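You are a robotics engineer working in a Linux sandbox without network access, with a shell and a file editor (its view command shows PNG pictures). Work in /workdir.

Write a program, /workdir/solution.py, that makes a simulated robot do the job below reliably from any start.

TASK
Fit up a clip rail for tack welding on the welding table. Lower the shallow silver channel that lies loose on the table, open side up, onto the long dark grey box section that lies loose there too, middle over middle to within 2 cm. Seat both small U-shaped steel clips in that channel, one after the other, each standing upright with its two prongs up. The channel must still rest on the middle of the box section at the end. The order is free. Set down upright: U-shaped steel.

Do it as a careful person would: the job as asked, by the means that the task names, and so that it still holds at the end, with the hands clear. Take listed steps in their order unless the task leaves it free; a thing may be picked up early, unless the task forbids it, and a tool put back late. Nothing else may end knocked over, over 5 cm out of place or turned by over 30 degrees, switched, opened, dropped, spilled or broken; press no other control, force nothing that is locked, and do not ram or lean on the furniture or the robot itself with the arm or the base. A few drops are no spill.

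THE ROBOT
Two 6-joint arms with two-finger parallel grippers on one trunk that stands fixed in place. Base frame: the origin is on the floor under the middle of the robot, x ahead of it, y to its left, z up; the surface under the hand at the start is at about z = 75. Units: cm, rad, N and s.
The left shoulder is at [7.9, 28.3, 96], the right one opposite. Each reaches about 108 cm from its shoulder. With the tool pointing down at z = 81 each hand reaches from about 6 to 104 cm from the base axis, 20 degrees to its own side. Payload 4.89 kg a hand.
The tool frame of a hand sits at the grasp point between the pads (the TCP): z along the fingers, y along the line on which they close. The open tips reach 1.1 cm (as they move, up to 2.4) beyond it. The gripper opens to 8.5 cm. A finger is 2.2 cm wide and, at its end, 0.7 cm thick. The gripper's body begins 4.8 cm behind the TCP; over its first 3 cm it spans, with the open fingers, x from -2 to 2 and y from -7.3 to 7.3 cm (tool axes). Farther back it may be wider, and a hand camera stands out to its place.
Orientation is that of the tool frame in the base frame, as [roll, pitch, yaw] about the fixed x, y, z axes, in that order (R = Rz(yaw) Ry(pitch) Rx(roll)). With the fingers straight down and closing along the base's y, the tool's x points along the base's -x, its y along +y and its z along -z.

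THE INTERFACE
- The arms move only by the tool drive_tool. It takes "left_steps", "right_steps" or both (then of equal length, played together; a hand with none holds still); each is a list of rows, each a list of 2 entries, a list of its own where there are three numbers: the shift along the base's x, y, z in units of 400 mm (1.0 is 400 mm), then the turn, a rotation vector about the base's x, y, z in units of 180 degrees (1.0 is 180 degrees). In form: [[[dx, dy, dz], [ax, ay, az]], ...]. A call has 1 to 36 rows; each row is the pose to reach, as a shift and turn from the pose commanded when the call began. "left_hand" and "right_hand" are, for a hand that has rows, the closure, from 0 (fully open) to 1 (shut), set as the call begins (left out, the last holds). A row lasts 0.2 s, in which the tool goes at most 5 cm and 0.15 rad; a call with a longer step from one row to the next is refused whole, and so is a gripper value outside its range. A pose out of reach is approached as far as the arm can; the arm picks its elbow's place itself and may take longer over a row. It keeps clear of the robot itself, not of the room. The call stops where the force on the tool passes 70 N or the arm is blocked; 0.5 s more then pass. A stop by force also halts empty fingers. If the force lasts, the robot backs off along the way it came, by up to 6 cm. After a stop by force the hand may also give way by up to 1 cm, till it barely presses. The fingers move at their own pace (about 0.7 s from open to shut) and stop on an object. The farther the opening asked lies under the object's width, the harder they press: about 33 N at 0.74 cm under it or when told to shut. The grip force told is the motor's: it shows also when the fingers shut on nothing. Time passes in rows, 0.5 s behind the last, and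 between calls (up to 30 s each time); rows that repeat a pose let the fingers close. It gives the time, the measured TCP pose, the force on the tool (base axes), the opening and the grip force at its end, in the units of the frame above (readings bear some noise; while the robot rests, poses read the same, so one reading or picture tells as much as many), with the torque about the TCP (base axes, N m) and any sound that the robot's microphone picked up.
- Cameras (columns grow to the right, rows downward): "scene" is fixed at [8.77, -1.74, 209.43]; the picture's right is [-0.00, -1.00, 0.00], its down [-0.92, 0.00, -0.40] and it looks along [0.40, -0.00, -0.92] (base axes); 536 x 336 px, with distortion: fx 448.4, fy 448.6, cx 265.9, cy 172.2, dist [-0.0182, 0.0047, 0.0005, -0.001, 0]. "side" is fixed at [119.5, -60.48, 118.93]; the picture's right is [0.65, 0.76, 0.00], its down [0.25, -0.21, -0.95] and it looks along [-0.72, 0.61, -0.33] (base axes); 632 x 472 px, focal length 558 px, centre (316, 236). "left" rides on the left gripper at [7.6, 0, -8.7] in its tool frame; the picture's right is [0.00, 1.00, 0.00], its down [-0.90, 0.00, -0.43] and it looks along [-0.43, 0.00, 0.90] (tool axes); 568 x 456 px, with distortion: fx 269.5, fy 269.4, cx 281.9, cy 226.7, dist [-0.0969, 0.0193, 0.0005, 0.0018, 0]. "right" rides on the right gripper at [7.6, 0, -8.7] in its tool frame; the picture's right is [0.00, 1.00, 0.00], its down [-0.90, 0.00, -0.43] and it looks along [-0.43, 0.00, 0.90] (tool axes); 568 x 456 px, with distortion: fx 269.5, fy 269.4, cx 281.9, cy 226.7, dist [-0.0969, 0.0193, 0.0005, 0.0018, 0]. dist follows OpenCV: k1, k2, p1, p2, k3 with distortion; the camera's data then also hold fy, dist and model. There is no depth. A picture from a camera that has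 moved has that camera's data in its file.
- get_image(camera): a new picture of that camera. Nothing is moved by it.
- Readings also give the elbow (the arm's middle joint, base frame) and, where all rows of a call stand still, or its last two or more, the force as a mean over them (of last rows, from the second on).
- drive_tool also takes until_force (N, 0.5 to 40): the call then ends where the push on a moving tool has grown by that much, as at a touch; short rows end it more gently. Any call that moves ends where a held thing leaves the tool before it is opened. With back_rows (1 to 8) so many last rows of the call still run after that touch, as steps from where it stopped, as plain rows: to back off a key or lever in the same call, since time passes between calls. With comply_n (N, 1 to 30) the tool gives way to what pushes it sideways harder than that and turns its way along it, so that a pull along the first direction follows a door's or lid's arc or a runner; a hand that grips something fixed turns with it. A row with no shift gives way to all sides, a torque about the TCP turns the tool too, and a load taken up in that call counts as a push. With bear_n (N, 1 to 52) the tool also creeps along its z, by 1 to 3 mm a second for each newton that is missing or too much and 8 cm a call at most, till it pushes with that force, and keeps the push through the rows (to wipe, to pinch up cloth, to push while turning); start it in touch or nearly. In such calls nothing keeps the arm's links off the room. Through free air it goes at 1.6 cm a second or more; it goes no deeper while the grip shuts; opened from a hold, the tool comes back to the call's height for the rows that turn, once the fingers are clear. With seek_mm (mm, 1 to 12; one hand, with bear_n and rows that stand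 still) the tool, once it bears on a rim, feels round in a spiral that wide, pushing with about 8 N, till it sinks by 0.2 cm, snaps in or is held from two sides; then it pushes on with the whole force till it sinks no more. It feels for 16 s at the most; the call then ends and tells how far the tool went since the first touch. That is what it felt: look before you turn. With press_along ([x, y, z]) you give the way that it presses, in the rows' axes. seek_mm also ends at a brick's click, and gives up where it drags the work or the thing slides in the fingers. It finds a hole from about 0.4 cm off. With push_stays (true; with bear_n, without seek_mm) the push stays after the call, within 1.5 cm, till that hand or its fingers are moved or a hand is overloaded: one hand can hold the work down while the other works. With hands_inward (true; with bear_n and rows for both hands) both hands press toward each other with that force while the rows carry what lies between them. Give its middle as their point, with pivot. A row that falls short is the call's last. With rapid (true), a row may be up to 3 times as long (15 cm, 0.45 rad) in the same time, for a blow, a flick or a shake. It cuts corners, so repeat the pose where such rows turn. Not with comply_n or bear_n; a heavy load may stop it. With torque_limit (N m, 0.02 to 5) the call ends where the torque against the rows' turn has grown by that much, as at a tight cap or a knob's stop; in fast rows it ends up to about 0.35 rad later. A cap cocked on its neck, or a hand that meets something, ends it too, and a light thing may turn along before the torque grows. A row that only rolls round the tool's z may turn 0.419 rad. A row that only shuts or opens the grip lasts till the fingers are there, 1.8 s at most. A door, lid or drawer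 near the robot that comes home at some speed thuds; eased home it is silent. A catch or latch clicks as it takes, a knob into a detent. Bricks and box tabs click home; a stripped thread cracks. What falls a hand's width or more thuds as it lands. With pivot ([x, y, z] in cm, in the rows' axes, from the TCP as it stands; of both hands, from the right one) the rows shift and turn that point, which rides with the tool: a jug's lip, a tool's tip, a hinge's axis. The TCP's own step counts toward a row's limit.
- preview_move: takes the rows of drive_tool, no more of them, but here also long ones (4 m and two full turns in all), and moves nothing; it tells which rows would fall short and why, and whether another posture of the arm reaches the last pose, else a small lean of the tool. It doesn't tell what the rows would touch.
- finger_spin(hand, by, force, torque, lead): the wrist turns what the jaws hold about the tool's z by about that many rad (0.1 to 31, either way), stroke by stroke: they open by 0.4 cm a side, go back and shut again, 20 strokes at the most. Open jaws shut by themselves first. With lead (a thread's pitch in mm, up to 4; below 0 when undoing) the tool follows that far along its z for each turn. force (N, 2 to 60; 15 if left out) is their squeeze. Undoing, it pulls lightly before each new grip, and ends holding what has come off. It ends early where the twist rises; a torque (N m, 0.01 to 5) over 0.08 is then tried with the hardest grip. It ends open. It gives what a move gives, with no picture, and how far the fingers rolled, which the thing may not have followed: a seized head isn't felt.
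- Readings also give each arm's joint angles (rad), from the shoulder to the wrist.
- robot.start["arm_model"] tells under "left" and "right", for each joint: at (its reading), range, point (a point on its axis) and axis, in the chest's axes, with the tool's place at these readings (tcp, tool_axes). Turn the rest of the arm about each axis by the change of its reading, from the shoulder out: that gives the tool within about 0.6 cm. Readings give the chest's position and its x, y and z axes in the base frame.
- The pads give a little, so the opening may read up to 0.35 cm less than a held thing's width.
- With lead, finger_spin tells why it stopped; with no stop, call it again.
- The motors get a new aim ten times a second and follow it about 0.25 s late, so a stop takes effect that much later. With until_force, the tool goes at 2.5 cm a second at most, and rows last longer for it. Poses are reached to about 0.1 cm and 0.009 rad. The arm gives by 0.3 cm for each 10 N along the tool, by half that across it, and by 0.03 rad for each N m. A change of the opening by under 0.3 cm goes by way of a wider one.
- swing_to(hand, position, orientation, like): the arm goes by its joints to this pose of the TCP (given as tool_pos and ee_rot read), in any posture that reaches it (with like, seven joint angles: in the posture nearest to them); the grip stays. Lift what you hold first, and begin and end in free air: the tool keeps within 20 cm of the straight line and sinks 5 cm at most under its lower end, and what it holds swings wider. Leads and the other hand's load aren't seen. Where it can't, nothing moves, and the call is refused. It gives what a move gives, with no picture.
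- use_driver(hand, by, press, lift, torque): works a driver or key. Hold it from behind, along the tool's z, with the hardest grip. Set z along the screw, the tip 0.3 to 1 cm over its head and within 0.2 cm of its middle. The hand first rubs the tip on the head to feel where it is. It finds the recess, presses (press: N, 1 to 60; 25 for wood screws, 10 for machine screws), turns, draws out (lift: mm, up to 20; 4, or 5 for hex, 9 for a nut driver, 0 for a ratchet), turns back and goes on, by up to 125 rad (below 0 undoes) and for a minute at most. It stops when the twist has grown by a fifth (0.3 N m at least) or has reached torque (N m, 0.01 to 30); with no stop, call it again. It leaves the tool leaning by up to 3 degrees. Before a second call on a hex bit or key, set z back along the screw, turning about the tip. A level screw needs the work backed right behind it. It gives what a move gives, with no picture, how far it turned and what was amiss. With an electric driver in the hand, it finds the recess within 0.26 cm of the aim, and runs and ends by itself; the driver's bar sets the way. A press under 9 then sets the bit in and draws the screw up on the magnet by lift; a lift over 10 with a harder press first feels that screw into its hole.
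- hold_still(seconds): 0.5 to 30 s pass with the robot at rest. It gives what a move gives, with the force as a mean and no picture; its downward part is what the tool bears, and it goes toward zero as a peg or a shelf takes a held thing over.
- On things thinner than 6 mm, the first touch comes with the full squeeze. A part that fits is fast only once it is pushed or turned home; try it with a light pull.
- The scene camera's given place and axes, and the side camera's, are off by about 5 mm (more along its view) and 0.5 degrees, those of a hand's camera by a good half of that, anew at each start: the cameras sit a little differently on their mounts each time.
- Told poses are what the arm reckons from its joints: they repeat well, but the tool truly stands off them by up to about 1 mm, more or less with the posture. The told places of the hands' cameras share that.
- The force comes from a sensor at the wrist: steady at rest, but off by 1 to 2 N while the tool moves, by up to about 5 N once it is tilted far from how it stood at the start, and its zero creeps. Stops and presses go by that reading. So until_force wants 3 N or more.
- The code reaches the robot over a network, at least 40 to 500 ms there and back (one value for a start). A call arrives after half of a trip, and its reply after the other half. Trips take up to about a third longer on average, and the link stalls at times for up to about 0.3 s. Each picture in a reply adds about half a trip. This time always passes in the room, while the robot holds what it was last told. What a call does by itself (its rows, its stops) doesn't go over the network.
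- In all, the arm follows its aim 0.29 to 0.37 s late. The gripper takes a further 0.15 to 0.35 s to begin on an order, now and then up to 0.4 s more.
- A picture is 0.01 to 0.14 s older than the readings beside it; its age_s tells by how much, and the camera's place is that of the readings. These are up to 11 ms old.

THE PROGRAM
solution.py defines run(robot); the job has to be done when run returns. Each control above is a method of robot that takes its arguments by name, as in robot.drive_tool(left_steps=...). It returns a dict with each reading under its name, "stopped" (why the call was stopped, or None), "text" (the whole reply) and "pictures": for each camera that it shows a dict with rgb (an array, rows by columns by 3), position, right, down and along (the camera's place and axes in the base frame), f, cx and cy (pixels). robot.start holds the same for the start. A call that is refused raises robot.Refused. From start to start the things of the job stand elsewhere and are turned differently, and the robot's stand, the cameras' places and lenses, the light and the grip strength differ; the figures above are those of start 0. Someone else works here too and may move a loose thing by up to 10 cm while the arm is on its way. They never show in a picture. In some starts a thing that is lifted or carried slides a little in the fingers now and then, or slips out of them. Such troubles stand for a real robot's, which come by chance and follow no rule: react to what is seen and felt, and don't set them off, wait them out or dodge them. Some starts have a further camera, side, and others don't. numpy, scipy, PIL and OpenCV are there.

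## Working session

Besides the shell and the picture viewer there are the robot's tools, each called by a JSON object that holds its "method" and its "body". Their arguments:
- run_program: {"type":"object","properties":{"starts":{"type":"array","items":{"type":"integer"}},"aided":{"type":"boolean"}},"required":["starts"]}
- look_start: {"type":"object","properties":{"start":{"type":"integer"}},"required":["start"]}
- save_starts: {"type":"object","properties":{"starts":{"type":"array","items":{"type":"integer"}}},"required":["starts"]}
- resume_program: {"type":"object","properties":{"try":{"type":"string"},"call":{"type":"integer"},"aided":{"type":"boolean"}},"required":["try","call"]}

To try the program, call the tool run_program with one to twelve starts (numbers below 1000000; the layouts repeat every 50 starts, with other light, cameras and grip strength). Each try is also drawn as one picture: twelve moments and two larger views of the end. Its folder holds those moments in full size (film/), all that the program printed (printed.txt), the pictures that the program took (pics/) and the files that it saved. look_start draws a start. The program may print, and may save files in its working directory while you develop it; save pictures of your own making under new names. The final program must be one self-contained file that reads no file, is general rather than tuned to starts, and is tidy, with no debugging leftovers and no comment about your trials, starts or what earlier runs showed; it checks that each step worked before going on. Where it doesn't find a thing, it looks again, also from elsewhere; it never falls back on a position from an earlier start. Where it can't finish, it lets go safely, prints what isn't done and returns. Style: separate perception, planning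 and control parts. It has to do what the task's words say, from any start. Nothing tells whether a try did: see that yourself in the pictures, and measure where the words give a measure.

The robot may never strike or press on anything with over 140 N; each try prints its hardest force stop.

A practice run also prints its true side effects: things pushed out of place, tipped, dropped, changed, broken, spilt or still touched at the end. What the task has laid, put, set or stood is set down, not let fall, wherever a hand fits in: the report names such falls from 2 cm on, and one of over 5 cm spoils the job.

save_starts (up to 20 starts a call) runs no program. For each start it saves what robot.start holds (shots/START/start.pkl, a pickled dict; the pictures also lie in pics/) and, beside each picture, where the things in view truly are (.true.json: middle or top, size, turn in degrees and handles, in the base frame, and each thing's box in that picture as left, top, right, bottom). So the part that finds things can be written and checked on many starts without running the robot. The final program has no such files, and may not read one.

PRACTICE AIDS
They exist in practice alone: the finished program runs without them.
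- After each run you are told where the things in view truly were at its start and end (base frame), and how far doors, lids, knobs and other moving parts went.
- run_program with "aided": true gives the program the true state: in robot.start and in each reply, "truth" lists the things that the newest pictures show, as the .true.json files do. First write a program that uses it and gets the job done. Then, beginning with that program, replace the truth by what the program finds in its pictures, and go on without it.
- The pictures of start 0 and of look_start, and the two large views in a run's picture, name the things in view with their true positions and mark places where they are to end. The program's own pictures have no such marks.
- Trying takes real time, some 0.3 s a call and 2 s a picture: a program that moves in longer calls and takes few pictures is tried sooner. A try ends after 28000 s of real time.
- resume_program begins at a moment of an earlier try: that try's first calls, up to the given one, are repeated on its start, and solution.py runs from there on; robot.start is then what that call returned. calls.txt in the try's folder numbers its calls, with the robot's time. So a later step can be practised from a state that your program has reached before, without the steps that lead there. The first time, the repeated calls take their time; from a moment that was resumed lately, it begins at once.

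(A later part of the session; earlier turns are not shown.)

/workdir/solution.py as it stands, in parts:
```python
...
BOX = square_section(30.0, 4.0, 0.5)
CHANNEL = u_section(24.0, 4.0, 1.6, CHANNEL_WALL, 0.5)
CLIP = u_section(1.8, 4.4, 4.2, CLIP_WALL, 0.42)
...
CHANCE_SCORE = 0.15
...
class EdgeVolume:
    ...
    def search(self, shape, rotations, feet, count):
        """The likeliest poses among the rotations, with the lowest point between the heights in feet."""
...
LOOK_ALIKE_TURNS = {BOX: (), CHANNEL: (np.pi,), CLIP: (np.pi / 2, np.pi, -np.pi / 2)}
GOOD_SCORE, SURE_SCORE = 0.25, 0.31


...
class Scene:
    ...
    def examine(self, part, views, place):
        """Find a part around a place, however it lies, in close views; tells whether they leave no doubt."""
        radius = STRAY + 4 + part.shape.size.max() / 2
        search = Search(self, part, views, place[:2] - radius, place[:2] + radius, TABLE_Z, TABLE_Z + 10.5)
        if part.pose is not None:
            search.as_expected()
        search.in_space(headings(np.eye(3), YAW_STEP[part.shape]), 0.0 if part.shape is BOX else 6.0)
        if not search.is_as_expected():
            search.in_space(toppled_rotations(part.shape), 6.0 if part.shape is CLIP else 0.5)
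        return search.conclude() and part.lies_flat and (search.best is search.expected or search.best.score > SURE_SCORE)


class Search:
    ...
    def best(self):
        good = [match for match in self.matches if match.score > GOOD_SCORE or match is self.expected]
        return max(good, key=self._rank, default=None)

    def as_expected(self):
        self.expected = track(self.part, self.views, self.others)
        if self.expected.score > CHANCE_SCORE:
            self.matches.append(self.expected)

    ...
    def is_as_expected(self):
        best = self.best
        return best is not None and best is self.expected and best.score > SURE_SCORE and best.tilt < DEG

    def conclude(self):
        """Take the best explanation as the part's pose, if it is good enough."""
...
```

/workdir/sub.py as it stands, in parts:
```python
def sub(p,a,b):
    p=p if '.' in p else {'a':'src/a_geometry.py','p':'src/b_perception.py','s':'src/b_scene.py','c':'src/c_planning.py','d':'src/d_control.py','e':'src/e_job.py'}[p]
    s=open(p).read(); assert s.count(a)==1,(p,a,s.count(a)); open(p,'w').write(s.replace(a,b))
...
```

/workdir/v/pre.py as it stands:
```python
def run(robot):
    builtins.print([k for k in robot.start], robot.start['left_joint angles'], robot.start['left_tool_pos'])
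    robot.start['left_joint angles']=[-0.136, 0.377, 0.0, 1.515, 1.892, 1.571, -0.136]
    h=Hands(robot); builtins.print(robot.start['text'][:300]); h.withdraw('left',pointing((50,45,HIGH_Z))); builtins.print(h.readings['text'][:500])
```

```bash
cd /workdir && cat src/c_planning.py src/d_control.py
```

```text
# ---------------------------------------------------------------------------------------------
# Planning
# ---------------------------------------------------------------------------------------------

CLEARANCE = 2.5
HOVER = 12.0
SLOT = 4.5
SKEW = 25 * DEG
ARM_SPACING = 31.0
HIGH_Z = 104.0
CAMERA_PLACE, CAMERA_PITCH = np.array([7.6, 0.0, -8.7]), 21 * DEG
HALF_TURN = frame(rotation=turn(Z * np.pi))
LEANS = np.array([0, 15, -15, 30, -30, 45, -45, 60, -60]) * DEG
ROLLS = np.arange(0, 49, 8) * DEG


def pointing(position, yaw=0.0, lean=0.0):
    """A tool pose with the camera facing along yaw and the fingers leaning that way."""
    return frame(position, turn(Z * yaw) @ turn(-Y * lean) @ TOOL_DOWN)


def backed(tool, distance):
    return tool @ frame(-distance * Z)


class Arm:
    """The reach of one arm with its elbow up, measured from the robot's arm model."""

    def __init__(self, hand, start):
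        model, self.side = start["arm_model"][hand], SIDE[hand]
        points, tcp = np.array(model["point"]), np.array(model["tcp"])
        across, along = np.array(model["axis"][1]), np.array(model["tool_axes"][2])
        self.base = points[0] + start["chest position"]
        self.length = sum(np.linalg.norm(np.cross(points[i] - points[3], across)) for i in (1, 4))
        self.offset = (points[5] - points[0]) @ across
        self.wrist = np.linalg.norm(np.cross(tcp - points[5], along))
        self.hand = (tcp - points[5]) @ along
        self.roll_limit = model["range"][6][1] - 12 * DEG

    def posture(self, tool):
        """The arm's bearing, its stretch, the roll of its last joint and the height of its wrist."""
        x, y, z = tool[:3, 3] - self.hand * tool[:3, 2] - self.base
        radius = np.sqrt(max(x * x + y * y - self.offset ** 2, 1.0))
        bearing = np.arctan2(y, x) - np.arctan2(self.offset, radius)
        ahead = np.cos(bearing) * X + np.sin(bearing) * Y
        pitch = np.arctan2(tool[:3, 2] @ ahead, -tool[2, 2])
        link = np.cos(pitch) * ahead + np.sin(pitch) * Z
        rise = z - self.wrist * np.sin(pitch)
        stretch = np.hypot(radius - self.wrist * np.cos(pitch), rise)
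        return bearing, stretch, np.arctan2(-link @ tool[:3, 1], -link @ tool[:3, 0]), self.base[2] + rise

    def strain(self, tool, spare=0.0):
        """How awkward a tool pose is; infinite where it or the way in to it is out of reach."""
        bearing, stretch, roll, wrist_z = self.posture(tool)
        slack, crossing = self.length - 1.3 - spare - stretch, spare - self.side * tool[1, 3]
        folded = stretch - HOVER * max(tool[0, 2] * np.cos(bearing) + tool[1, 2] * np.sin(bearing), 0) < 20
        across_body = crossing > 36 or self.side * bearing < -50 * DEG
        if slack < 0 or folded or across_body or abs(roll) > self.roll_limit or wrist_z < TABLE_Z + 12:
            return np.inf
        return 0.25 * abs(roll) + 0.1 * max(4 - slack, 0) + 0.02 * max(crossing, 0)

    def nearest(self, tool):
        """A tool pose, drawn in toward the shoulder as far as the arm's length demands."""
        bearing, stretch, _, _ = self.posture(tool)
        return shifted(tool, turn(Z * bearing) @ X * min(self.length - 0.8 - stretch, 0))

    def angles(self, tool):
        """A tool's lean about x and y, and its yaw as wound on the last joint."""
        lean = swing(-Z, tool[:3, 2])
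        bearing, _, roll, _ = self.posture(tool)
        yaw = heading(turn(-lean) @ -tool[:3, 0])
        return np.array([*lean[:2], bearing + roll + wrap(yaw - bearing - roll)])

    def between(self, start, goal, step):
        """Poses from start to goal that turn the way which the last joint allows."""
        a, b = (np.concatenate([pose[:3, 3], self.angles(pose)]) for pose in (start, goal))
        count = int(max(np.linalg.norm((b - a)[:3]) / step, np.linalg.norm((b - a)[3:]) / 0.115)) + 2
        return [frame(row[:3], turn((*row[3:5], 0)) @ turn(Z * row[5]) @ TOOL_DOWN) for row in np.linspace(a, b, count)]


@dataclass
class Hold:
    """A place to grip a shape: the pads close along axis on point, their tips up to depth beyond it."""

    point: tuple
    axis: np.ndarray
    width: float
    depth: float
    cost: float

    @property
    def is_pinch(self):
        return self.width < 1


HOLDS = {
    CHANNEL: [Hold((x, 0, 0), Y, CHANNEL.size[1], 0.62, abs(x)) for x in (0, -2, 2)]
    + [Hold((x, s * (CHANNEL.size[1] - CHANNEL_WALL) / 2, 0), Y, CHANNEL_WALL, 0.35, 5 + abs(x))
       for x in (0, -4, 4) for s in (-1, 1)]
    + [Hold((0, 0, 0), Z, CHANNEL.size[2], 0.0, 3.0)],
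    CLIP: [Hold((0, 0, 0), Y, CLIP.size[1], depth, 1.7 - depth) for depth in (1.7, 0.8, 0.0)]
    + [Hold((0, s * 1.6, z), X, CLIP.size[0], depth, cost - depth)
       for s in (-1, 1) for z, cost in ((-1.5, 3.5), (0.5, 4.0)) for depth in (1.2, 0.5)],
}
# The axes that may point upward at a stopover; a channel that is left leaning tips onto its back.
STOPOVER_UPS = {CHANNEL: (Z, unit(Z + Y), unit(Z - Y)), CLIP: UPS}


@dataclass(eq=False)
class Bite:
    """A grasp: the tool's pose in the part's frame as the fingers close, and once they hold."""

    take: np.ndarray
    held: np.ndarray
    width: float
    cost: float

    @property
    def opening(self):
        return self.width + 1.8


@dataclass(eq=False)
class Move:
    """A part, the hand and grasp that take it, and its goal: on a support, or at a stopover on the table."""

    part: Part
    hand: str
    bite: Bite
    goal: np.ndarray
    support: Part = None

    @property
    def take(self):
        return self.part.pose @ self.bite.take

    @property
    def put(self):
        return self.goal @ self.bite.held

    @property
    def poised(self):
        """The tool pose on the way in at which the tips are just short of the part."""
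        points = apply(inverse(self.bite.take), self.part.shape.outline)
        return backed(self.take, tip_reach(self.bite.opening) - points[abs(points[:, 0]) < 3, 2].min() + 1.0)


def bites(shape, ups, pinches):
    """The grasps that come from above and keep off the support, for each of the upward directions."""
    found = []
    for hold, sign, lean in itertools.product(HOLDS[shape], (1, -1), LEANS):
        y = sign * hold.axis
        if abs(ups[0] @ y) > 0.85 or hold.is_pinch and not (pinches and ups[0][2] > 0.9):
            continue
        z = turn(y * lean) @ unit(y * (ups[0] @ y) - ups[0])
        if max(z @ up for up in ups) > -np.cos(62 * DEG):
            continue
        tip, span = tip_reach(hold.width), hold.width / 2 + PAD_THICKNESS
        tool = frame(hold.point + (hold.depth - tip) * z, np.column_stack([np.cross(y, z), y, z]))
        tips = apply(tool, np.array(list(itertools.product((-PAD_HALF_WIDTH, PAD_HALF_WIDTH), (-span, span), [tip]))))
        room = 0.2 + hold.is_pinch * (hold.width - 0.05)
        back = max(0, *(((shape.corners @ up).min() + room - (tips @ up).min()) / -(z @ up) for up in ups))
        if back > hold.depth + 0.5:
            continue
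        tool, cost = backed(tool, back), hold.cost + sum(np.arccos(min(-z @ up, 1)) for up in ups)
        for roll in ROLLS if hold.is_pinch else [0.0]:
            # A wall that is pinched askew rolls the part on its edge into line with the fingers.
            rolling = turn_about(hold.point - Z * shape.size[2] / 2, -X * roll * np.sign(hold.point[1]))
            take = shifted(rolling @ tool, Z * max(0, 1.75 * np.sin(roll) - 0.2))
            found.append(Bite(take, inverse(rolling) @ take, hold.width, cost + 2 * roll))
    return sorted(found, key=lambda bite: bite.cost)


class Planner:
    """Chooses grasps, places, routes and viewpoints from what the scene holds."""

    def __init__(self, start, scene):
        self.arms = {hand: Arm(hand, start) for hand in HANDS}
        self.scene = scene
        self.failed_takes = []

    def final_poses(self, part):
        """Where a part is to end, as (cost, pose)."""
        box, channel = self.scene.box, self.scene.channel
        if part is channel:
            poses = [(0.0, shifted(box.pose, Z * (BOX.size[2] + CHANNEL.size[2]) / 2))]
        else:
            rise, poses = (CLIP.size[2] - CHANNEL.size[2]) / 2 + CHANNEL_WALL, []
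            mates = self.scene.others(box, channel, part)
            for x in np.array([-1, 1, -1.7, 1.7, 0]) * SLOT:
                body = Body(CLIP, channel.pose @ frame((x, 0, rise), turn(Z * np.pi / 2)))
                if all(body.gap(mate) > 2.5 for mate in mates):
                    in_the_way = sum(x * apply(inverse(channel.pose), mate.centre)[0] > 0 for mate in mates)
                    poses.append((0.4 * in_the_way + abs(abs(x) - SLOT), body.pose))
        return [(cost, pose @ flip) for cost, pose in poses for flip in (frame(), HALF_TURN)]

    def free_spots(self, part, up, suits):
        """The nearest other poses on bare table, with an axis of the part upward, that suit; as (cost, pose)."""
        relief = self.scene.relief(self.scene.load(part), 5.0 if part.shape is CLIP else 2.5)
        laid, spots = part.laid(up, TABLE_Z), []
        for yaw in np.arange(-180, 180, 45 if part.shape is CLIP else 15) * DEG:
            rotation = turn(Z * yaw) @ laid.pose[:3, :3]
            outline = part.shape.outline[::7] @ rotation.T
            for place in itertools.product(np.arange(54, 100, 2.0), np.arange(-32, 33, 2.0), laid.centre[2:]):
                distance = np.linalg.norm(place - laid.centre)
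                if distance > 4 and relief[cells(outline + place)].max() <= TABLE_Z:
                    spots.append((0.1 * (distance + abs(yaw) * part.shape.size[0] / 2), frame(place, rotation)))
        spots.sort(key=lambda spot: spot[0])
        return list(itertools.islice((spot for spot in spots if suits(spot[1])), 40))

    def next_move(self, part):
        """The move that brings a part to its end, or else one step nearer to that."""
        return self.final_move(part, self.grips(part, Z, pinches=False)) or self.stopover(part) or self.clearing(part)

    def final_move(self, part, grips):
        move = self.best_move(part, self.final_poses(part), grips)
        if move:
            move.support = self.scene.box if part.shape is CHANNEL else self.scene.channel
        return move

    def stopover(self, part):
        """A move that leaves a part upright, or else partly turned over, where a hand can take it on."""
        for up in STOPOVER_UPS[part.shape]:
            grips = self.grips(part, up)
            if up[2] > 0.5:
                onward = self.last_grips(part)
            else:
                onward = list(itertools.product(HANDS, bites(part.shape, (up, Z if up[2] == 0 else X), False)[:4]))
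            suits = functools.partial(self.leads_on, part, onward)
            move = grips and onward and self.best_move(part, self.free_spots(part, up, suits), grips)
            if move:
                return move
        return None

    def leads_on(self, part, onward, pose):
        """Whether one of some pairs of hand and grasp can take a part that is left at a pose."""
        if 0.5 < pose[2, 2] < 0.99:
            pose = Body(part.shape, pose).laid(Z, TABLE_Z).pose
        return any(self.arms[hand].strain(tool, spare=1.5) < np.inf and self.crowding(tool, bite, self.scene.load(part)) < 1
                   for hand, bite in onward for tool in (pose @ bite.take, pose @ HALF_TURN @ bite.take))

    def clearing(self, part):
        """A move that takes a clip out of the way of a part or of the box section."""
        for clip in self.scene.clips:
            if clip is not part and clip.found and min(clip.gap(part), clip.gap(self.scene.box)) < 4:
                up = nearest_up(clip)
                move = self.best_move(clip, self.free_spots(clip, up, self.is_handy), self.grips(clip, up))
                if move:
                    return move
        return None

    def diverted(self, move, may_finish):
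        """Another goal for a part in the hand: on its support where that is now, or else on a free spot."""
        part, arm, grips = move.part, self.arms[move.hand], [(0.0, move.hand, move.bite)]

        def suits(pose):
            return arm.strain(pose @ move.bite.held) < np.inf

        final = may_finish and move.support and move.support.found and self.final_move(part, grips)
        return final or self.best_move(part, self.free_spots(part, move.goal[2, :3], suits), grips) or move

    def is_handy(self, pose):
        return all(arm.strain(pointing(pose[:3, 3]), spare=3.0) < np.inf for arm in self.arms.values())

    def grips(self, part, up, pinches=True):
        """The ways to take a part where it lies, for setting it down with an axis up; as (cost, hand, bite)."""
        grips, load = [], self.scene.load(part)
        for bite in bites(part.shape, (part.pose[2, :3], up), pinches):
            tool = part.pose @ bite.take
            strains = {hand: arm.strain(tool) for hand, arm in self.arms.items()}
            if min(strains.values()) < np.inf:
                cost = bite.cost + self.crowding(tool, bite, load)
                cost += 2 * sum(np.linalg.norm((tool - failed) * (1, 1, 1, 0.3)) < 0.5 for failed in self.failed_takes)
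                grips += [(cost + strain, hand, bite) for hand, strain in strains.items() if cost + strain < np.inf]
        return grips

    def last_grips(self, part):
        """The best few pairs of hand and grasp that can set an upright part at its end."""
        grips, finals = [], self.final_poses(part)
        for bite, hand in itertools.product(bites(part.shape, (Z, Z), pinches=False), HANDS):
            if grips and bite.cost > grips[0][1].cost + 0.1:
                break
            if self.best_move(part, finals, [(0.0, hand, bite)]):
                grips.append((hand, bite))
        return grips

    def best_move(self, part, goals, grips):
        """The cheapest pairing of a grip with a goal that the hand reaches and has room at."""
        options, load = [], self.scene.load(part)
        for grip_cost, hand, bite in sorted(grips, key=lambda grip: grip[0])[:150]:
            arm = self.arms[hand]
            roll = arm.posture(part.pose @ bite.take)[2]
            for goal_cost, goal in goals:
                move = Move(part, hand, bite, goal)
                strain = arm.strain(move.put)
                if strain < np.inf:
                    options.append((grip_cost + goal_cost + strain + 0.2 * abs(arm.posture(move.put)[2] - roll), move))
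        least, best = np.inf, None
        for cost, move in sorted(options, key=lambda option: option[0]):
            if cost >= least:
                break
            cost += self.crowding(move.put, move.bite, load)
            if cost < least:
                least, best = cost, move
        return best

    def crowding(self, tool, bite, load):
        """How tight the open hand's way in to a pose is; infinite where it would touch something."""
        hands = [Body(gripper_shape(bite.opening), backed(tool, back)) for back in (0.0, 2.0, 4.5)]
        gap = min((hand.gap(other) for other in self.scene.others(*load) for hand in hands
                   if other.shape.distance(apply(inverse(other.pose), hand.centre)[None]) < 16), default=np.inf)
        if gap < 0.1 or hands[0].foot < TABLE_Z + 0.05:
            return np.inf
        low = hands[0].outline[hands[0].outline[:, 2] < TABLE_Z + CLUTTER_HEIGHT]
        return 0.5 * max(1.0 - gap, 0) + 3 * max(0.35 - gap, 0) + 2.0 * self.scene.clutter[cells(low)].any()

    def crosswise(self, move, start):
        """A way point over the box section at which the channel still lies askew, and so cannot roll off it."""
        arm = self.arms[move.hand]
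        poses = [turn_about(move.goal[:3, 3], Z * yaw) @ move.put for yaw in (-SKEW, SKEW)]
        poses = [pose for pose in poses if move.support is self.scene.box and arm.strain(pose) < np.inf
                 and np.linalg.norm((start - move.put)[:2, 3]) > 3]
        return sorted(poses, key=lambda pose: abs(arm.angles(pose)[2] - arm.angles(start)[2]))[:1]

    def route(self, hand, poses, opening, load=(), lift=CLEARANCE):
        """Tool poses that pass above the given ones and keep the hand and its load clear of the rest.

        An empty hand keeps to the straight line where it can; a load stays low, yet clears
        what is in the way even if it sags to the finger tips.
        """
        arm, relief = self.arms[hand], self.scene.relief(load, 2.0)
        sag = load[0].shape.size[2] - 0.2 if load else 0.0
        ceiling = relief + np.where(relief > TABLE_Z, max(CLEARANCE, sag), lift)
        points = np.vstack([gripper_shape(opening).outline] + [apply(inverse(poses[0]), part.outline) for part in load])
        path = [pose for a, b in zip(poses, poses[1:]) for pose in arm.between(a, b, 2.0 if load else 4.0)]
        needs = np.array([pose[2, 3] + (ceiling[cells(apply(pose, points))] - apply(pose, points)[:, 2]).max()
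                          for pose in path])
        order = np.arange(len(path))
        heights = (needs - 2.0 * np.maximum(abs(order[:, None] - order) - 1, 0)).max(1)
        rises = heights - [pose[2, 3] for pose in path]
        return [arm.nearest(shifted(pose, Z * (rise if load else max(rise, 0)))) for pose, rise in zip(path, rises)]

    def survey_stations(self):
        """Poses of both hands from which their cameras cover the table."""
        return [{hand: pointing((x, y * SIDE[hand], HIGH_Z), lean=lean * DEG) for hand in HANDS}
                for x, y, lean in ((56, 34, 0), (58, 15, 0), (80, 17, 10))]

    def search_places(self, part):
        """Where to look for a missing part: where it was, then all over the table."""
        places = [np.array([x, y, TABLE_Z + 2]) for x in (50, 74, 98) for y in (-13, 13, -39, 39)]
        if part.pose is None:
            return places
        last = np.array([*part.centre[:2], TABLE_Z + 3])
        return [last] + sorted(places, key=lambda place: np.linalg.norm(place - last))

    def refuge(self, hand):
        """An easy pose high up on the hand's own side."""
        return pointing((50, 45 * SIDE[hand], HIGH_Z))

    def stand_by(self, hand, busy_poses):
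        """A pose for the idle hand, aside from the other's poses, with its camera on the box section's flank."""
        side, box = SIDE[hand], self.scene.box
        reach = max(side * backed(pose, back)[1, 3] for pose in busy_poses for back in (0, 25))
        if box.pose is None:
            return pointing((45, side * max(reach + ARM_SPACING, 10), HIGH_Z))
        y = side * max(reach + ARM_SPACING, side * box.centre[1] + ARM_SPACING, 10)
        places = [np.array([x, y, HIGH_Z]) for x in ((45, 60, 75) if abs(y) < 50 else (45,))]
        place = max(places, key=lambda p: abs((box.centre - p) @ box.pose[:3, 1]) / np.linalg.norm(box.centre - p) ** 3)
        sight = box.centre - place
        slant = np.arctan2(np.hypot(*sight[:2]) + CAMERA_PLACE[0], -sight[2] - CAMERA_PLACE[2])
        return pointing(place, heading(sight), min(slant - CAMERA_PITCH, 35 * DEG))

    def viewpoint(self, hand, place, yaw):
        """The closest tool pose in reach whose camera faces a place along yaw."""
        for slant, distance in ((33 * DEG, 24), (48 * DEG, 28), (58 * DEG, 38)):
            eye = place + distance * turn(Z * yaw) @ turn(-Y * slant) @ Z
            tool = pointing(eye, yaw, slant - CAMERA_PITCH) @ frame(-CAMERA_PLACE)
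            if self.arms[hand].strain(tool) < np.inf:
                return tool
        return None

    def tours(self, place):
        """Rounds of close looks at a place, as (hand, poses): from the near side, then from the far side."""
        hand = "left" if place[1] > 0 else "right"
        arm, box = self.arms[hand], self.scene.box
        yaw = heading(place - arm.base)
        if box.pose is not None and np.linalg.norm(box.centre - place) < BOX.size[0]:
            yaw += np.clip(wrap(heading(box.pose[:3, 1]) - yaw, np.pi), -40 * DEG, 40 * DEG)
        for turns in ((-55, 0, 55), (-125, 125)):
            poses = [self.viewpoint(hand, place, yaw + angle * DEG) for angle in turns]
            yield hand, sorted((pose for pose in poses if pose is not None), key=lambda pose: arm.posture(pose)[2])


# ---------------------------------------------------------------------------------------------
# Control
# ---------------------------------------------------------------------------------------------

ROW_SHIFT, ROW_TURN, ROWS_PER_CALL = 4.6, 0.135, 22
TOUCH_FORCE = 6.0


class Setback(Exception):
    """A step did not go as planned; the job has to look and plan again."""


def separation(a, b):
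    """Distance and angle between two poses."""
    return np.linalg.norm(a[:3, 3] - b[:3, 3]), np.linalg.norm(rotvec_of(a[:3, :3] @ b[:3, :3].T))


def subdivided(start, path, step):
    """A path with poses put in so that each is one row from the last."""
    poses = []
    for a, b in zip([start] + path, path):
        shift, rotvec = b[:3, 3] - a[:3, 3], rotvec_of(b[:3, :3] @ a[:3, :3].T)
        count = int(max(np.linalg.norm(shift) / step, np.linalg.norm(rotvec) / ROW_TURN)) + 1
        poses += [frame(a[:3, 3] + share * shift, turn(share * rotvec) @ a[:3, :3])
                  for share in np.arange(1, count + 1) / count]
    return poses


class Hands:
    """The two hands: their motions, their grips and their cameras."""

    def __init__(self, robot):
        self.robot, self.readings = robot, robot.start
        self.mount_errors = {hand: np.zeros(3) for hand in HANDS}

    def pose(self, hand):
        rotation = Rotation.from_euler("xyz", self.readings[f"{hand}_ee_rot"]).as_matrix()
        return frame(self.readings[f"{hand}_tool_pos"], rotation)

    def opening(self, hand):
        return round(float(np.clip(self.readings[f"{hand}_opening"], 0, MAX_OPENING)), 1)

    def holds(self, hand, width):
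        return max(width - 0.5, 0.15) < self.opening(hand) < width + 0.5

    def picture(self, hand):
        return View(self.robot.get_image(camera=hand)["pictures"][hand]), self.pose(hand)

    def corrected(self, hand, view, tool):
        """A view with its camera's true place, less what the fingers hide."""
        view.camera = shifted(view.camera, tool[:3, :3] @ self.mount_errors[hand])
        return view.behind(Body(gripper_shape(self.opening(hand)), tool))

    def look(self, hand):
        other = Body(gripper_shape(self.opening(OTHER[hand])), self.pose(OTHER[hand]))
        return self.corrected(hand, *self.picture(hand)).behind(other)

    def _drive(self, paths, opening, **options):
        """One call of the drive; tells whether it ran to its end."""
        for hand, path in paths.items():
            start = self.pose(hand)
            options[f"{hand}_steps"] = [[((pose[:3, 3] - start[:3, 3]) / 40).tolist(),
                                         (rotvec_of(pose[:3, :3] @ start[:3, :3].T) / np.pi).tolist()] for pose in path]
            if opening is not None:
                options[f"{hand}_hand"] = float(np.clip(1 - opening / MAX_OPENING, 0, 1))
        try:
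            self.readings = self.robot.drive_tool(**options)
        except self.robot.Refused as refusal:
            raise Setback(f"a move was refused ({refusal})") from refusal
        return not self.readings["stopped"]

    def follow(self, paths, opening=None, step=ROW_SHIFT):
        """Take one hand or both along paths through free air."""
        rows = {hand: subdivided(self.pose(hand), path, step) for hand, path in paths.items()}
        count = max(map(len, rows.values())) + 1
        rows = {hand: path + path[-1:] * (count - len(path)) for hand, path in rows.items()}
        for indices in np.array_split(np.arange(count), -(-count // ROWS_PER_CALL)):
            leg = {hand: [path[i] for i in indices] for hand, path in rows.items()}
            if not self._drive(leg, opening):
                raise Setback(self.readings["stopped"])
            for hand, path in leg.items():
                distance, angle = separation(self.pose(hand), path[-1])
                if distance > 1.0 or angle > 0.06:
                    raise Setback(f"the {hand} hand fell short of its pose")

    def feel_to(self, hand, goal, step):
        """Move straight to a pose, but only up to a touch; tells whether there was one."""
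        path = subdivided(self.pose(hand), [goal], max(step, separation(self.pose(hand), goal)[0] / 30))
        return not self._drive({hand: path}, None, until_force=TOUCH_FORCE)

    def withdraw(self, hand, goal):
        """Raise a hand whose arm got stuck, and swing it to a pose in the arm's first posture."""
        self.feel_to(hand, shifted(self.pose(hand), Z * max(TABLE_Z + 20 - self.pose(hand)[2, 3], 1)), 1.0)
        try:
            self.readings = self.robot.swing_to(
                hand=hand, position=goal[:3, 3].tolist(), like=list(self.robot.start[f"{hand}_joint angles"]),
                orientation=Rotation.from_matrix(goal[:3, :3]).as_euler("xyz").tolist())
        except self.robot.Refused as refusal:
            raise Setback(f"the {hand} arm is stuck ({refusal})") from refusal

    def grip(self, hand, opening):
        self._drive({hand: [self.pose(hand)]}, opening)
```

```bash
cd /workdir && cat src/e_job.py; cat mk.sh sub.py; cat devwrap.py drops.py
```

```text
# ---------------------------------------------------------------------------------------------
# The job
# ---------------------------------------------------------------------------------------------

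MAX_STEPS, MAX_STRIKES = 60, 2


class Job:
    """Looks, moves one part, checks the result, and so on until the rail is fitted up."""

    def __init__(self, robot):
        self.hands, self.scene = Hands(robot), Scene()
        self.planner = Planner(robot.start, self.scene)
        self.strikes = dict.fromkeys(self.scene.parts, 0)
        self.inspected = False

    def run(self):
        for _ in range(MAX_STEPS):
            try:
                if not self.step():
                    break
            except Setback as setback:
                print(f"Looking again: {setback}.")
        self.report()

    def step(self):
        """Do the next thing that is needed; tells whether there was one."""
        scene = self.scene
        parts = [part for part in scene.parts if self.strikes[part] < MAX_STRIKES]
        missing = [part for part in parts if not part.found]
        loose = [clip for clip in scene.clips if clip in parts and (clip.has_fallen or not scene.is_seated(clip))]
        if scene.clutter is None:
            self.survey()
        elif scene.box not in parts or scene.channel not in parts:
            return False
        elif missing:
            self.seek(missing[0])
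        elif scene.channel.has_fallen or not scene.channel_is_centred():
            self.transfer(scene.channel)
        elif not self.inspected:
            self.inspect()
        elif loose:
            self.transfer(min(loose, key=scene.channel.gap))
        else:
            return False
        return True

    def report(self):
        undone = [f"a {part.name} was not found" for part in self.scene.parts if not part.found]
        if not self.scene.channel_is_centred():
            undone.append("the channel does not rest on the middle of the box section")
        undone += ["a clip is not seated in the channel" for clip in self.scene.clips if not self.scene.is_seated(clip)]
        if not undone and not self.inspected:
            undone.append("the rail has not been checked")
        print("Not done: " + "; ".join(undone) + "." if undone else "The clip rail is fitted up.")

    def travel(self, hand, goal):
        """Take an empty hand to a pose, opening it on the way; if it does not get there, withdraw it."""
        try:
            self.hands.follow({hand: self.planner.route(hand, [self.hands.pose(hand), goal], MAX_OPENING)}, MAX_OPENING)
        except Setback as setback:
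            print(f"Withdrawing: {setback}.")
            self.hands.withdraw(hand, self.planner.refuge(hand))
            return False
        return True

    def make_room(self, hand, poses):
        """Have the other hand stand by, clear of this hand's poses."""
        idle = OTHER[hand]
        aside = self.planner.stand_by(idle, [self.hands.pose(hand), *poses])
        distance, angle = separation(self.hands.pose(idle), aside)
        if distance > 3 or angle > 0.15:
            self.travel(idle, aside)

    def survey(self):
        pictures = {hand: [] for hand in HANDS}
        for station in self.planner.survey_stations():
            self.hands.follow({hand: [pose] for hand, pose in station.items()}, MAX_OPENING)
            for hand in HANDS:
                pictures[hand].append(self.hands.picture(hand))
        self.hands.mount_errors = {hand: mount_error(pictures[hand], MAX_OPENING) for hand in HANDS}
        self.scene.survey([self.hands.corrected(hand, *picture) for hand in HANDS for picture in pictures[hand]])

    def look_around(self, place, parts):
        """Examine parts in close views of a place, from more sides as long as there is doubt."""
        views = []
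        for hand, poses in self.planner.tours(place):
            if poses and parts:
                if separation(self.hands.pose(hand), poses[-1])[1] < separation(self.hands.pose(hand), poses[0])[1]:
                    poses.reverse()
                self.make_room(hand, poses)
                views += [self.hands.look(hand) for pose in poses if self.travel(hand, pose)]
                parts = [part for part in parts if not self.scene.examine(part, views, place)]

    def seek(self, part):
        """Look for a part where it was, checking what it may have pushed there, and then elsewhere."""
        neighbours = [other for other in self.scene.others(part) if part.pose is not None and part.gap(other) < 5]
        for place in self.planner.search_places(part):
            self.look_around(place, [other for other in self.scene.parts if other is part or other in neighbours])
            if part.found:
                return
            neighbours = []
        self.strikes[part] += 1

    def inspect(self):
        """Check the box section and all that lies on it."""
        box = self.scene.box
        self.look_around(box.centre + 2 * Z, [box] + [part for part in self.scene.others(box) if box.gap(part) < 3])
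        self.inspected = True

    def confirm(self, part, hand, tolerance):
        """Refine a part's pose in a close view; if it is not in its place, it has to be sought."""
        before = Body(part.shape, part.pose)
        if not self.scene.confirm(part, [self.hands.look(hand)]) or part.mismatch(before) > tolerance:
            part.found = False
            raise Setback(f"the {part.name} is not where it was")

    def transfer(self, part):
        move = self.planner.next_move(part)
        if move is None:
            self.strikes[part] += 1
            part.found = self.strikes[part] >= MAX_STRIKES
            raise Setback(f"there is no safe way to move the {part.name} as it seems to lie")
        hover = backed(move.take, HOVER)
        self.planner.failed_takes.append(move.take)  # until the grip proves good
        self.make_room(move.hand, [hover, move.take, move.put])
        if not self.travel(move.hand, hover):
            return
        self.confirm(move.part, move.hand, 1.2)
        try:
            self.pick(move)
            self.planner.failed_takes.pop()
            self.place(move)
        finally:
            self.inspected &= self.scene.box.gap(move.part) > 6
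            self.let_go(move)

    def pick(self, move):
        hands, hand, part = self.hands, move.hand, move.part
        hands.follow({hand: [self.planner.arms[hand].nearest(move.poised)]}, move.bite.opening, step=2.5)
        self.confirm(part, hand, 0.9)
        hands.follow({hand: [self.planner.arms[hand].nearest(move.poised)]})
        hands.feel_to(hand, move.take, 0.5)
        if separation(hands.pose(hand), move.take)[0] < 0.6:
            hands.grip(hand, 0.0)
        if not hands.holds(hand, move.bite.width):
            part.found = False
            raise Setback(f"the fingers did not get hold of the {part.name}")

    def place(self, move):
        """Bring a held part to its goal; if that is no longer to be had, to a free spot."""
        load = self.scene.load(move.part)
        self.ride(move, load)
        for attempt in range(8):
            self.carry(move, load)
            if not move.support or self.support_is_in_place(move, load):
                if self.set_down(move, load):
                    return
                if move.support:
                    move.support.found = False
            move = self.planner.diverted(move, may_finish=attempt < 4)
            self.make_room(move.hand, [move.put])
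        raise Setback(f"there was no place to set the {move.part.name} down")

    def ride(self, move, load):
        """Let the poses of a load follow the hand, and check that it is still held."""
        motion = self.hands.pose(move.hand) @ inverse(move.bite.held) @ inverse(move.part.pose)
        for part in load:
            part.pose = motion @ part.pose
        if not self.hands.holds(move.hand, move.bite.width):
            for part in load:
                part.found, part.has_fallen = False, True
            raise Setback(f"the {move.part.name} slipped out of the fingers")

    def carry(self, move, load):
        """Take a held part to above its goal; one that is only pinched by a wall skims the table."""
        hand, start = move.hand, self.hands.pose(move.hand)
        path = self.planner.route(hand, [start, *self.planner.crosswise(move, start), move.put], move.bite.width,
                                  load, 0.4 if move.bite.width < 1 else CLEARANCE)
        try:
            self.hands.follow({hand: path[:1]}, step=1.5)
            self.ride(move, load)
            self.hands.follow({hand: path[1:]}, step=3.0)
        finally:
            self.ride(move, load)

    def support_is_in_place(self, move, load):
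        """Look with both hands at what the held part is to rest on, and follow a small shift of it."""
        support = move.support
        self.make_room(move.hand, [move.put])
        hidden = load + [Body(part.shape, shifted(part.pose, -0.8 * Z)) for part in load]
        views = [functools.reduce(View.behind, hidden, self.hands.look(hand)) for hand in HANDS]
        before = Body(support.shape, support.pose)
        if not self.scene.confirm(support, views) or support.mismatch(before) > 1.2:
            return False
        if support.shape is BOX:
            support.pose = before.pose  # under the channel it shows only from afar
        move.goal = support.pose @ inverse(before.pose) @ move.goal
        return True

    def set_down(self, move, load):
        """Lower a held part till it touches, and release it if that was at about the height of its goal.

        On the table it may have sagged far in the fingers; on a support an early touch may mean a rim.
        """
        hands, hand = self.hands, move.hand
        leeway = 1.0 if move.support else 0.9 * move.part.shape.size[2]
        hands.follow({hand: [shifted(move.put, Z * (hands.pose(hand)[2, 3] - move.put[2, 3]))]})
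        touched = hands.feel_to(hand, shifted(move.put, -1.0 * Z), 0.3)
        self.ride(move, load)
        if not touched or hands.pose(hand)[2, 3] - move.put[2, 3] > leeway:
            return False
        motion = move.goal @ inverse(move.part.pose)
        for part in load:
            part.pose, part.has_fallen = motion @ part.pose, False
        move.part.found = move.part.lies_flat
        hands.grip(hand, move.bite.opening - 0.5)
        return True

    def let_go(self, move):
        """Set down whatever is still held, open the fingers and draw them out."""
        hands, hand = self.hands, move.hand
        if hands.holds(hand, move.bite.width):
            move.part.found = False
            hands.feel_to(hand, shifted(hands.pose(hand), Z * (TABLE_Z - 1 - move.part.foot)), 0.4)
        if hands.opening(hand) < move.bite.opening - 0.9:
            hands.grip(hand, move.bite.opening - 0.5)
        hands.follow({hand: [self.planner.arms[hand].nearest(backed(hands.pose(hand), back)) for back in (2, 4, 6)]})


def run(robot):
    Job(robot).run()
#!/bin/bash
# usage: mk.sh [dev [prelude.py]]
cd /workdir
cat src/a_geometry.py src/b_perception.py src/b_scene.py src/c_planning.py src/d_control.py src/e_job.py > solution.py
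if [ "$1" = dev ]; then cat devwrap.py $2 >> solution.py; fi
OMP_NUM_THREADS=1 python3 -B -c "import solution" && wc -l solution.py
def sub(p,a,b):
    p=p if '.' in p else {'a':'src/a_geometry.py','p':'src/b_perception.py','s':'src/b_scene.py','c':'src/c_planning.py','d':'src/d_control.py','e':'src/e_job.py'}[p]
    s=open(p).read(); assert s.count(a)==1,(p,a,s.count(a)); open(p,'w').write(s.replace(a,b))
def cut(p,a,b,new):
    p={'a':'src/a_geometry.py','p':'src/b_perception.py','s':'src/b_scene.py','c':'src/c_planning.py','d':'src/d_control.py','e':'src/e_job.py'}.get(p,p)
    s=open(p).read(); assert s.count(a)==1,(a,s.count(a)); i=s.index(a); j=s.index(b,i+1) if b else len(s); open(p,'w').write(s[:i]+new+s[j:])


# ---- development wrapper ----
import pickle, time, traceback, builtins
LOG=[]; RECS=[]; CALLS=[]; TRUTH={'now':[]}; CLOCK={'t':0}; REPLIES=[]
def log(*a): LOG.append(f"{CLOCK['t']:6.1f} "+' '.join(map(str,a)))
def print(*a):
    log('>>',*a); builtins.print(*[str(x)[:90] for x in a])
KEY={BOX:'box sec',CHANNEL:'channel',CLIP:'spacer'}
def terr(b):
    ts=[t for t in TRUTH['now'] if KEY[b.shape] in t['name']]
    if not ts or b.pose is None: return ''
    t=min(ts,key=lambda t:np.linalg.norm(t['centre']-b.centre))
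    e=(b.centre-t['centre'])@b.pose[:3,:3]
    bad=' BAD' if np.linalg.norm(e)>0.6 or abs(b.tilt/DEG-t['tilt'])>8 else ''
    return f"err {e.round(2)} yaw {wrap(heading(b.pose[:3,0])/DEG-t['yaw'],180):.0f} tilt {b.tilt/DEG:.0f}/{t['tilt']}{bad}"
class Spy:
    def __init__(s,r):
        s.r=r; s.start=r.start; s.Refused=r.Refused; s.note(r.start)
    def note(s,rep):
        if rep.get('truth'): TRUTH['now']=[t for t in rep['truth'] if 'size' in t]
        if 'time' in rep: CLOCK['t']=rep['time']
        return rep
    def drive_tool(s,**k):
        rep=s.note(s.r.drive_tool(**k))
        if rep['stopped'] and 'as was asked' not in rep['stopped']: log('STOP',rep['stopped'][:150])
        return rep
    def swing_to(s,**k):
        log('SWING',k['hand']); return s.note(s.r.swing_to(**k))
    def get_image(s,**k):
        rep=s.note(s.r.get_image(**k)); return rep
def spy(cls,name,after):
    f=getattr(cls,name)
    def g(*a,**k):
        t=time.process_time(); r=f(*a,**k); after(a,r,time.process_time()-t); return r
    setattr(cls,name,g)
def _conc(a,r,t):
    s=a[0]; b=s.best; e=s.expected
    riv=[m for m in s.matches if b is None or m.mismatch(b)>1.0 or abs(m.tilt-b.tilt)>0.5]
    rv=max(riv,key=lambda m:m.merit) if riv else None
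    import inspect
    log(' ',len(CALLS)-1,CALLS[-1]['name'],s.part.name[:4],len(s.views),'v',f'best {b.score:.2f}/{b.merit:.0f} c{b.coverage:.2f}' if b else 'NONE', ('exp' if b is e else f'(exp {e.score:.2f}/{e.merit:.0f} c{e.coverage:.2f})') if e else '', f'riv {rv.score:.2f}/{rv.merit:.0f}' if rv else '', terr(s.part))
spy(Search,'conclude',_conc)
def _mv(a,m,t):
    if m: log('MOVE',m.part.name,m.hand,'final' if m.support else 'spot','w',m.bite.width,f'cost {m.bite.cost:.1f}','from',m.part.centre.round(1),'to',m.goal[:3,3].round(1),'up',m.goal[2,:3].round(0),'ang',(a[0].arms[m.hand].angles(m.take)/DEG).round(),(a[0].arms[m.hand].angles(m.put)/DEG).round(),f'{t:.1f}s')
spy(Planner,'next_move',_mv)
spy(Job,'set_down',lambda a,r,t: log('  set_down',r,f'dz {a[0].hands.pose(a[1].hand)[2,3]-a[1].put[2,3]:.2f}',terr(a[1].part)))
spy(Job,'pick',lambda a,r,t: log('  picked',a[0].hands.opening(a[1].hand),a[0].hands.readings[a[1].hand+'_grip_force']))
FT={}
def _ft(h,hand): return np.array(h.readings[hand+'_contact_force']),np.array(h.readings[hand+'_ft_torque'])
_f2=Hands.feel_to
def _feel(s,hand,goal,step):
    if step==0.5: FT[hand]=_ft(s,hand)
    return _f2(s,hand,goal,step)
Hands.feel_to=_feel
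def _ride(a,r,t):
    m=a[1]; f,q=_ft(a[0].hands,m.hand)
    if 'BAD' in terr(m.part): log('   ride',a[0].hands.opening(m.hand),terr(m.part).replace('BAD','off'))
spy(Job,'ride',_ride)
_vi=View.__init__
def _init(s,pic): _vi(s,pic); s.pic=pic; s.masks=[]
View.__init__=_init
def _beh(a,r,t): r.masks=a[0].masks+[(a[1].shape.slabs,a[1].pose)]
spy(View,'behind',_beh)
def record(name):
    f=getattr(Scene,name)
    def g(s,*a):
        views=a[0] if name=='survey' else a[1]
        CALLS.append(dict(name=name,t=CLOCK['t'],part=None if name=='survey' else s.parts.index(a[0]),rest=a[2:],state=[(p.pose,p.found) for p in s.parts],clutter=s.clutter,truth=TRUTH['now'],views=[(v.pic,v.camera,v.masks) for v in views]))
        return f(s,*a)
    setattr(Scene,name,g)
for n in ('survey','confirm','examine'): record(n)
PRELUDE=None
def run(robot):
    np.set_printoptions(suppress=True,linewidth=200)
    t0=time.process_time()
    try:
        job=Job(Spy(robot))
        if PRELUDE: PRELUDE(job)
        job.run()
    except Exception: log(traceback.format_exc()); builtins.print('EXC',traceback.format_exc()[-400:])
    finally:
        import resource
        T=TRUTH['now']
        if T:
            g=lambda k:[t for t in T if k in t['name']]; F=lambda t:frame(t['centre'],turn(Z*t['yaw']*DEG))
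            try:
                bx,ch=g('box sec')[0],g('channel')[0]; o=apply(inverse(F(bx)),np.array(ch['centre'])); cl=[(apply(inverse(F(ch)),np.array(t['centre'])).round(1),t['tilt']) for t in g('spacer')]
                ok=np.hypot(*o[:2])<1.6 and abs(o[2]-2.8)<0.2 and len(cl)==2 and all(abs(p[2]-1.6)<0.15 and t<3 for p,t in cl)
                log('RESULT','OK' if ok else 'FAIL',o.round(1),*[f'{p} {t}' for p,t in cl])
            except Exception: log('RESULT FAIL ?')
        log('cpu',round(time.process_time()-t0),'rss',resource.getrusage(0).ru_maxrss//1000)
        if not globals().get('REPLAY'):
            open('log.txt','w').write('\n'.join(LOG)+'\n')
            pickle.dump(CALLS,open('calls.pkl','wb'))

# practice only: let parts fall in awkward places
def PRELUDE(job):
    rng=np.random.default_rng(int(abs(job.hands.readings['left_tool_pos'][0]*1000+job.hands.robot.start['pictures']['left']['f']*77)))
    left=dict(DROPS); carry=Job.carry
    def dropping(self,move,load):
        carry(self,move,load); sh=move.part.shape; h=move.hand
        if move.support and left.get(sh,0)>0 and rng.random()<0.8:
            left[sh]-=1; T=self.hands.pose(h); ac=self.scene.box.pose[:3,1]
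            d=rng.choice([-1,1])*(rng.uniform(0.8,3.2) if sh is CLIP else rng.uniform(2,5)); yw=rng.uniform(-1,1)*rng.choice([0.15,0.8])
            if abs(self.planner.arms[h].posture(T)[2]+yw)>2.8: yw=-yw
            self.hands.follow({h:[self.planner.arms[h].nearest(shifted(turn_about(T[:3,3],Z*yw)@T,ac*d-0.8*Z))]})
            self.ride(move,load)
            self.hands.grip(h,move.bite.width+0.8)
            self.hands.follow({h:[self.planner.arms[h].nearest(shifted(self.hands.pose(h),3*Z))]}); self.hands.grip(h,0)
            log(f'DROP d {d:.1f} yaw {yw:.2f}',[(t['centre'],t['yaw'],t['tilt']) for t in TRUTH['now'] if KEY[sh] in t['name']])
            self.ride(move,load)
    Job.carry=dropping
def print(*a): log('>>',*a)
```

```bash
cd /workdir && export OMP_NUM_THREADS=1 && python3 - <<'E'
from sub import *
sub('s',"GOOD_SCORE, SURE_SCORE = 0.25, 0.31\n",'''FULL_COVERAGE = {BOX: 0.29, CHANNEL: 0.50, CLIP: 0.34}
PLAUSIBLE, LIKELY, SURE = 0.68, 0.78, 0.97


def credence(match):
    """A match's coverage, as a share of what a part of its shape and finish shows."""
    return match.coverage / FULL_COVERAGE[match.shape]
''')
sub('s',"        return search.conclude() and part.lies_flat and (search.best is search.expected or search.best.score > SURE_SCORE)\n",
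"""        best = search.best
        return search.conclude() and part.lies_flat and credence(best) > (LIKELY if best is search.expected else SURE)
""")
sub('s',"if match.score > GOOD_SCORE or match is self.expected]","if credence(match) > LIKELY or match is self.expected]")
sub('s',"        if self.expected.score > CHANCE_SCORE:","        if credence(self.expected) > PLAUSIBLE:")
sub('s',"best is self.expected and best.score > SURE_SCORE and","best is self.expected and credence(best) > SURE and")
E
grep -n "SURE_SCORE\|GOOD_SCORE" src/* *.py | grep -v '^solution.py'; cat reg.py; cat lg.py; ls runs | tail -30; df -h /workdir | tail -1
```

```text
"""replay all recorded perception calls; usage: reg.py out.txt pattern... (env ONLY=regex on 'name part')"""
import sys,re,multiprocessing as mp
from rp import *
def job(d):
    L=[]
    for i,c in enumerate(calls(d)):
        tag=c['name']+' '+(['box','chan','clip','clip'][c['part']] if c['part'] is not None else '')
        if not re.search(os.environ.get('ONLY',''),tag): continue
        t=time.process_time(); redo(c)
        L+=[f'{d}:{i} {l[11:]} [{time.process_time()-t:.0f}s]' for l in LOG]
    return L
if __name__=='__main__':
    ds=[os.path.basename(d) for p in sys.argv[2:] for d in sorted(glob.glob(f'/workdir/runs/{p}*')) if os.path.exists(d+'/calls.pkl')]
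    with mp.Pool(2,maxtasksperchild=1) as P: R=sum(P.map(job,ds,1),[])
    open(sys.argv[1],'w').write('\n'.join(R)+'\n')
    out(len(R),'calls'); out(*[l[:170] for l in R if re.search('BAD|NONE',l)],sep='\n') if 0 else [out(l[:170]) for l in R if re.search('BAD|NONE',l)]
import sys,glob,re,collections,numpy as np
S=collections.defaultdict(list)
for pat in sys.argv[1:]:
  for d in sorted(glob.glob(f'/workdir/runs/{pat}*')):
    L=open(d+'/log.txt').read().splitlines()
    print('==',d[14:],' '.join(l[7:] for l in L if 'RESULT' in l or ' cpu ' in l))
    for i,l in enumerate(L):
        if i and l[7:]==L[i-1][7:]: continue
        if re.search('BAD|NONE|Traceback|Error|False|STOP (?!.*left the tool)|>> (?!.*(fitted|slipped|not where it was))',l): print(l[:170])
        m=re.search(r'(survey|confirm|examine) (\w+) +(\d) v best ([\d.]+)/(-?\d+).*?(?:riv ([\d.]+)/(-?\d+)|$)',l)
        if m: S[m[1],m[2],m[3]].append([float(m[4]),float(m[5]),float(m[6] or 0),float(m[7] or 0)])
for k,v in sorted(S.items()):
    v=np.array(v); print(*k,len(v),'score',np.percentile(v[:,0],[0,10,50]).round(2),'merit',v[:,1].min(),'riv',np.percentile(v[:,2],[50,100]).round(2),'ratio',(v[:,3]/np.maximum(v[:,1],1)).max().round(2))
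010_start7
010_start8
011_start8
012_start12
012_start13
012_start14
012_start16
012_start17
012_start18
013_start1
013_start2
013_start5
013_start7
014_start19
014_start21
014_start22
014_start23
014_start24
014_start25
014_start26
014_start27
015_start28
015_start29
015_start30
015_start31
015_start6
015_start8
016_start8
017_start6
018_start29
/dev/vda        252G  4.2G   78G   6% /
```

```bash
cd /workdir && export OMP_NUM_THREADS=1 && (cat drops.py; echo "DROPS={CLIP:3}") > v/pre.py && ./mk.sh dev v/pre.py
```

```text
1628 solution.py
```

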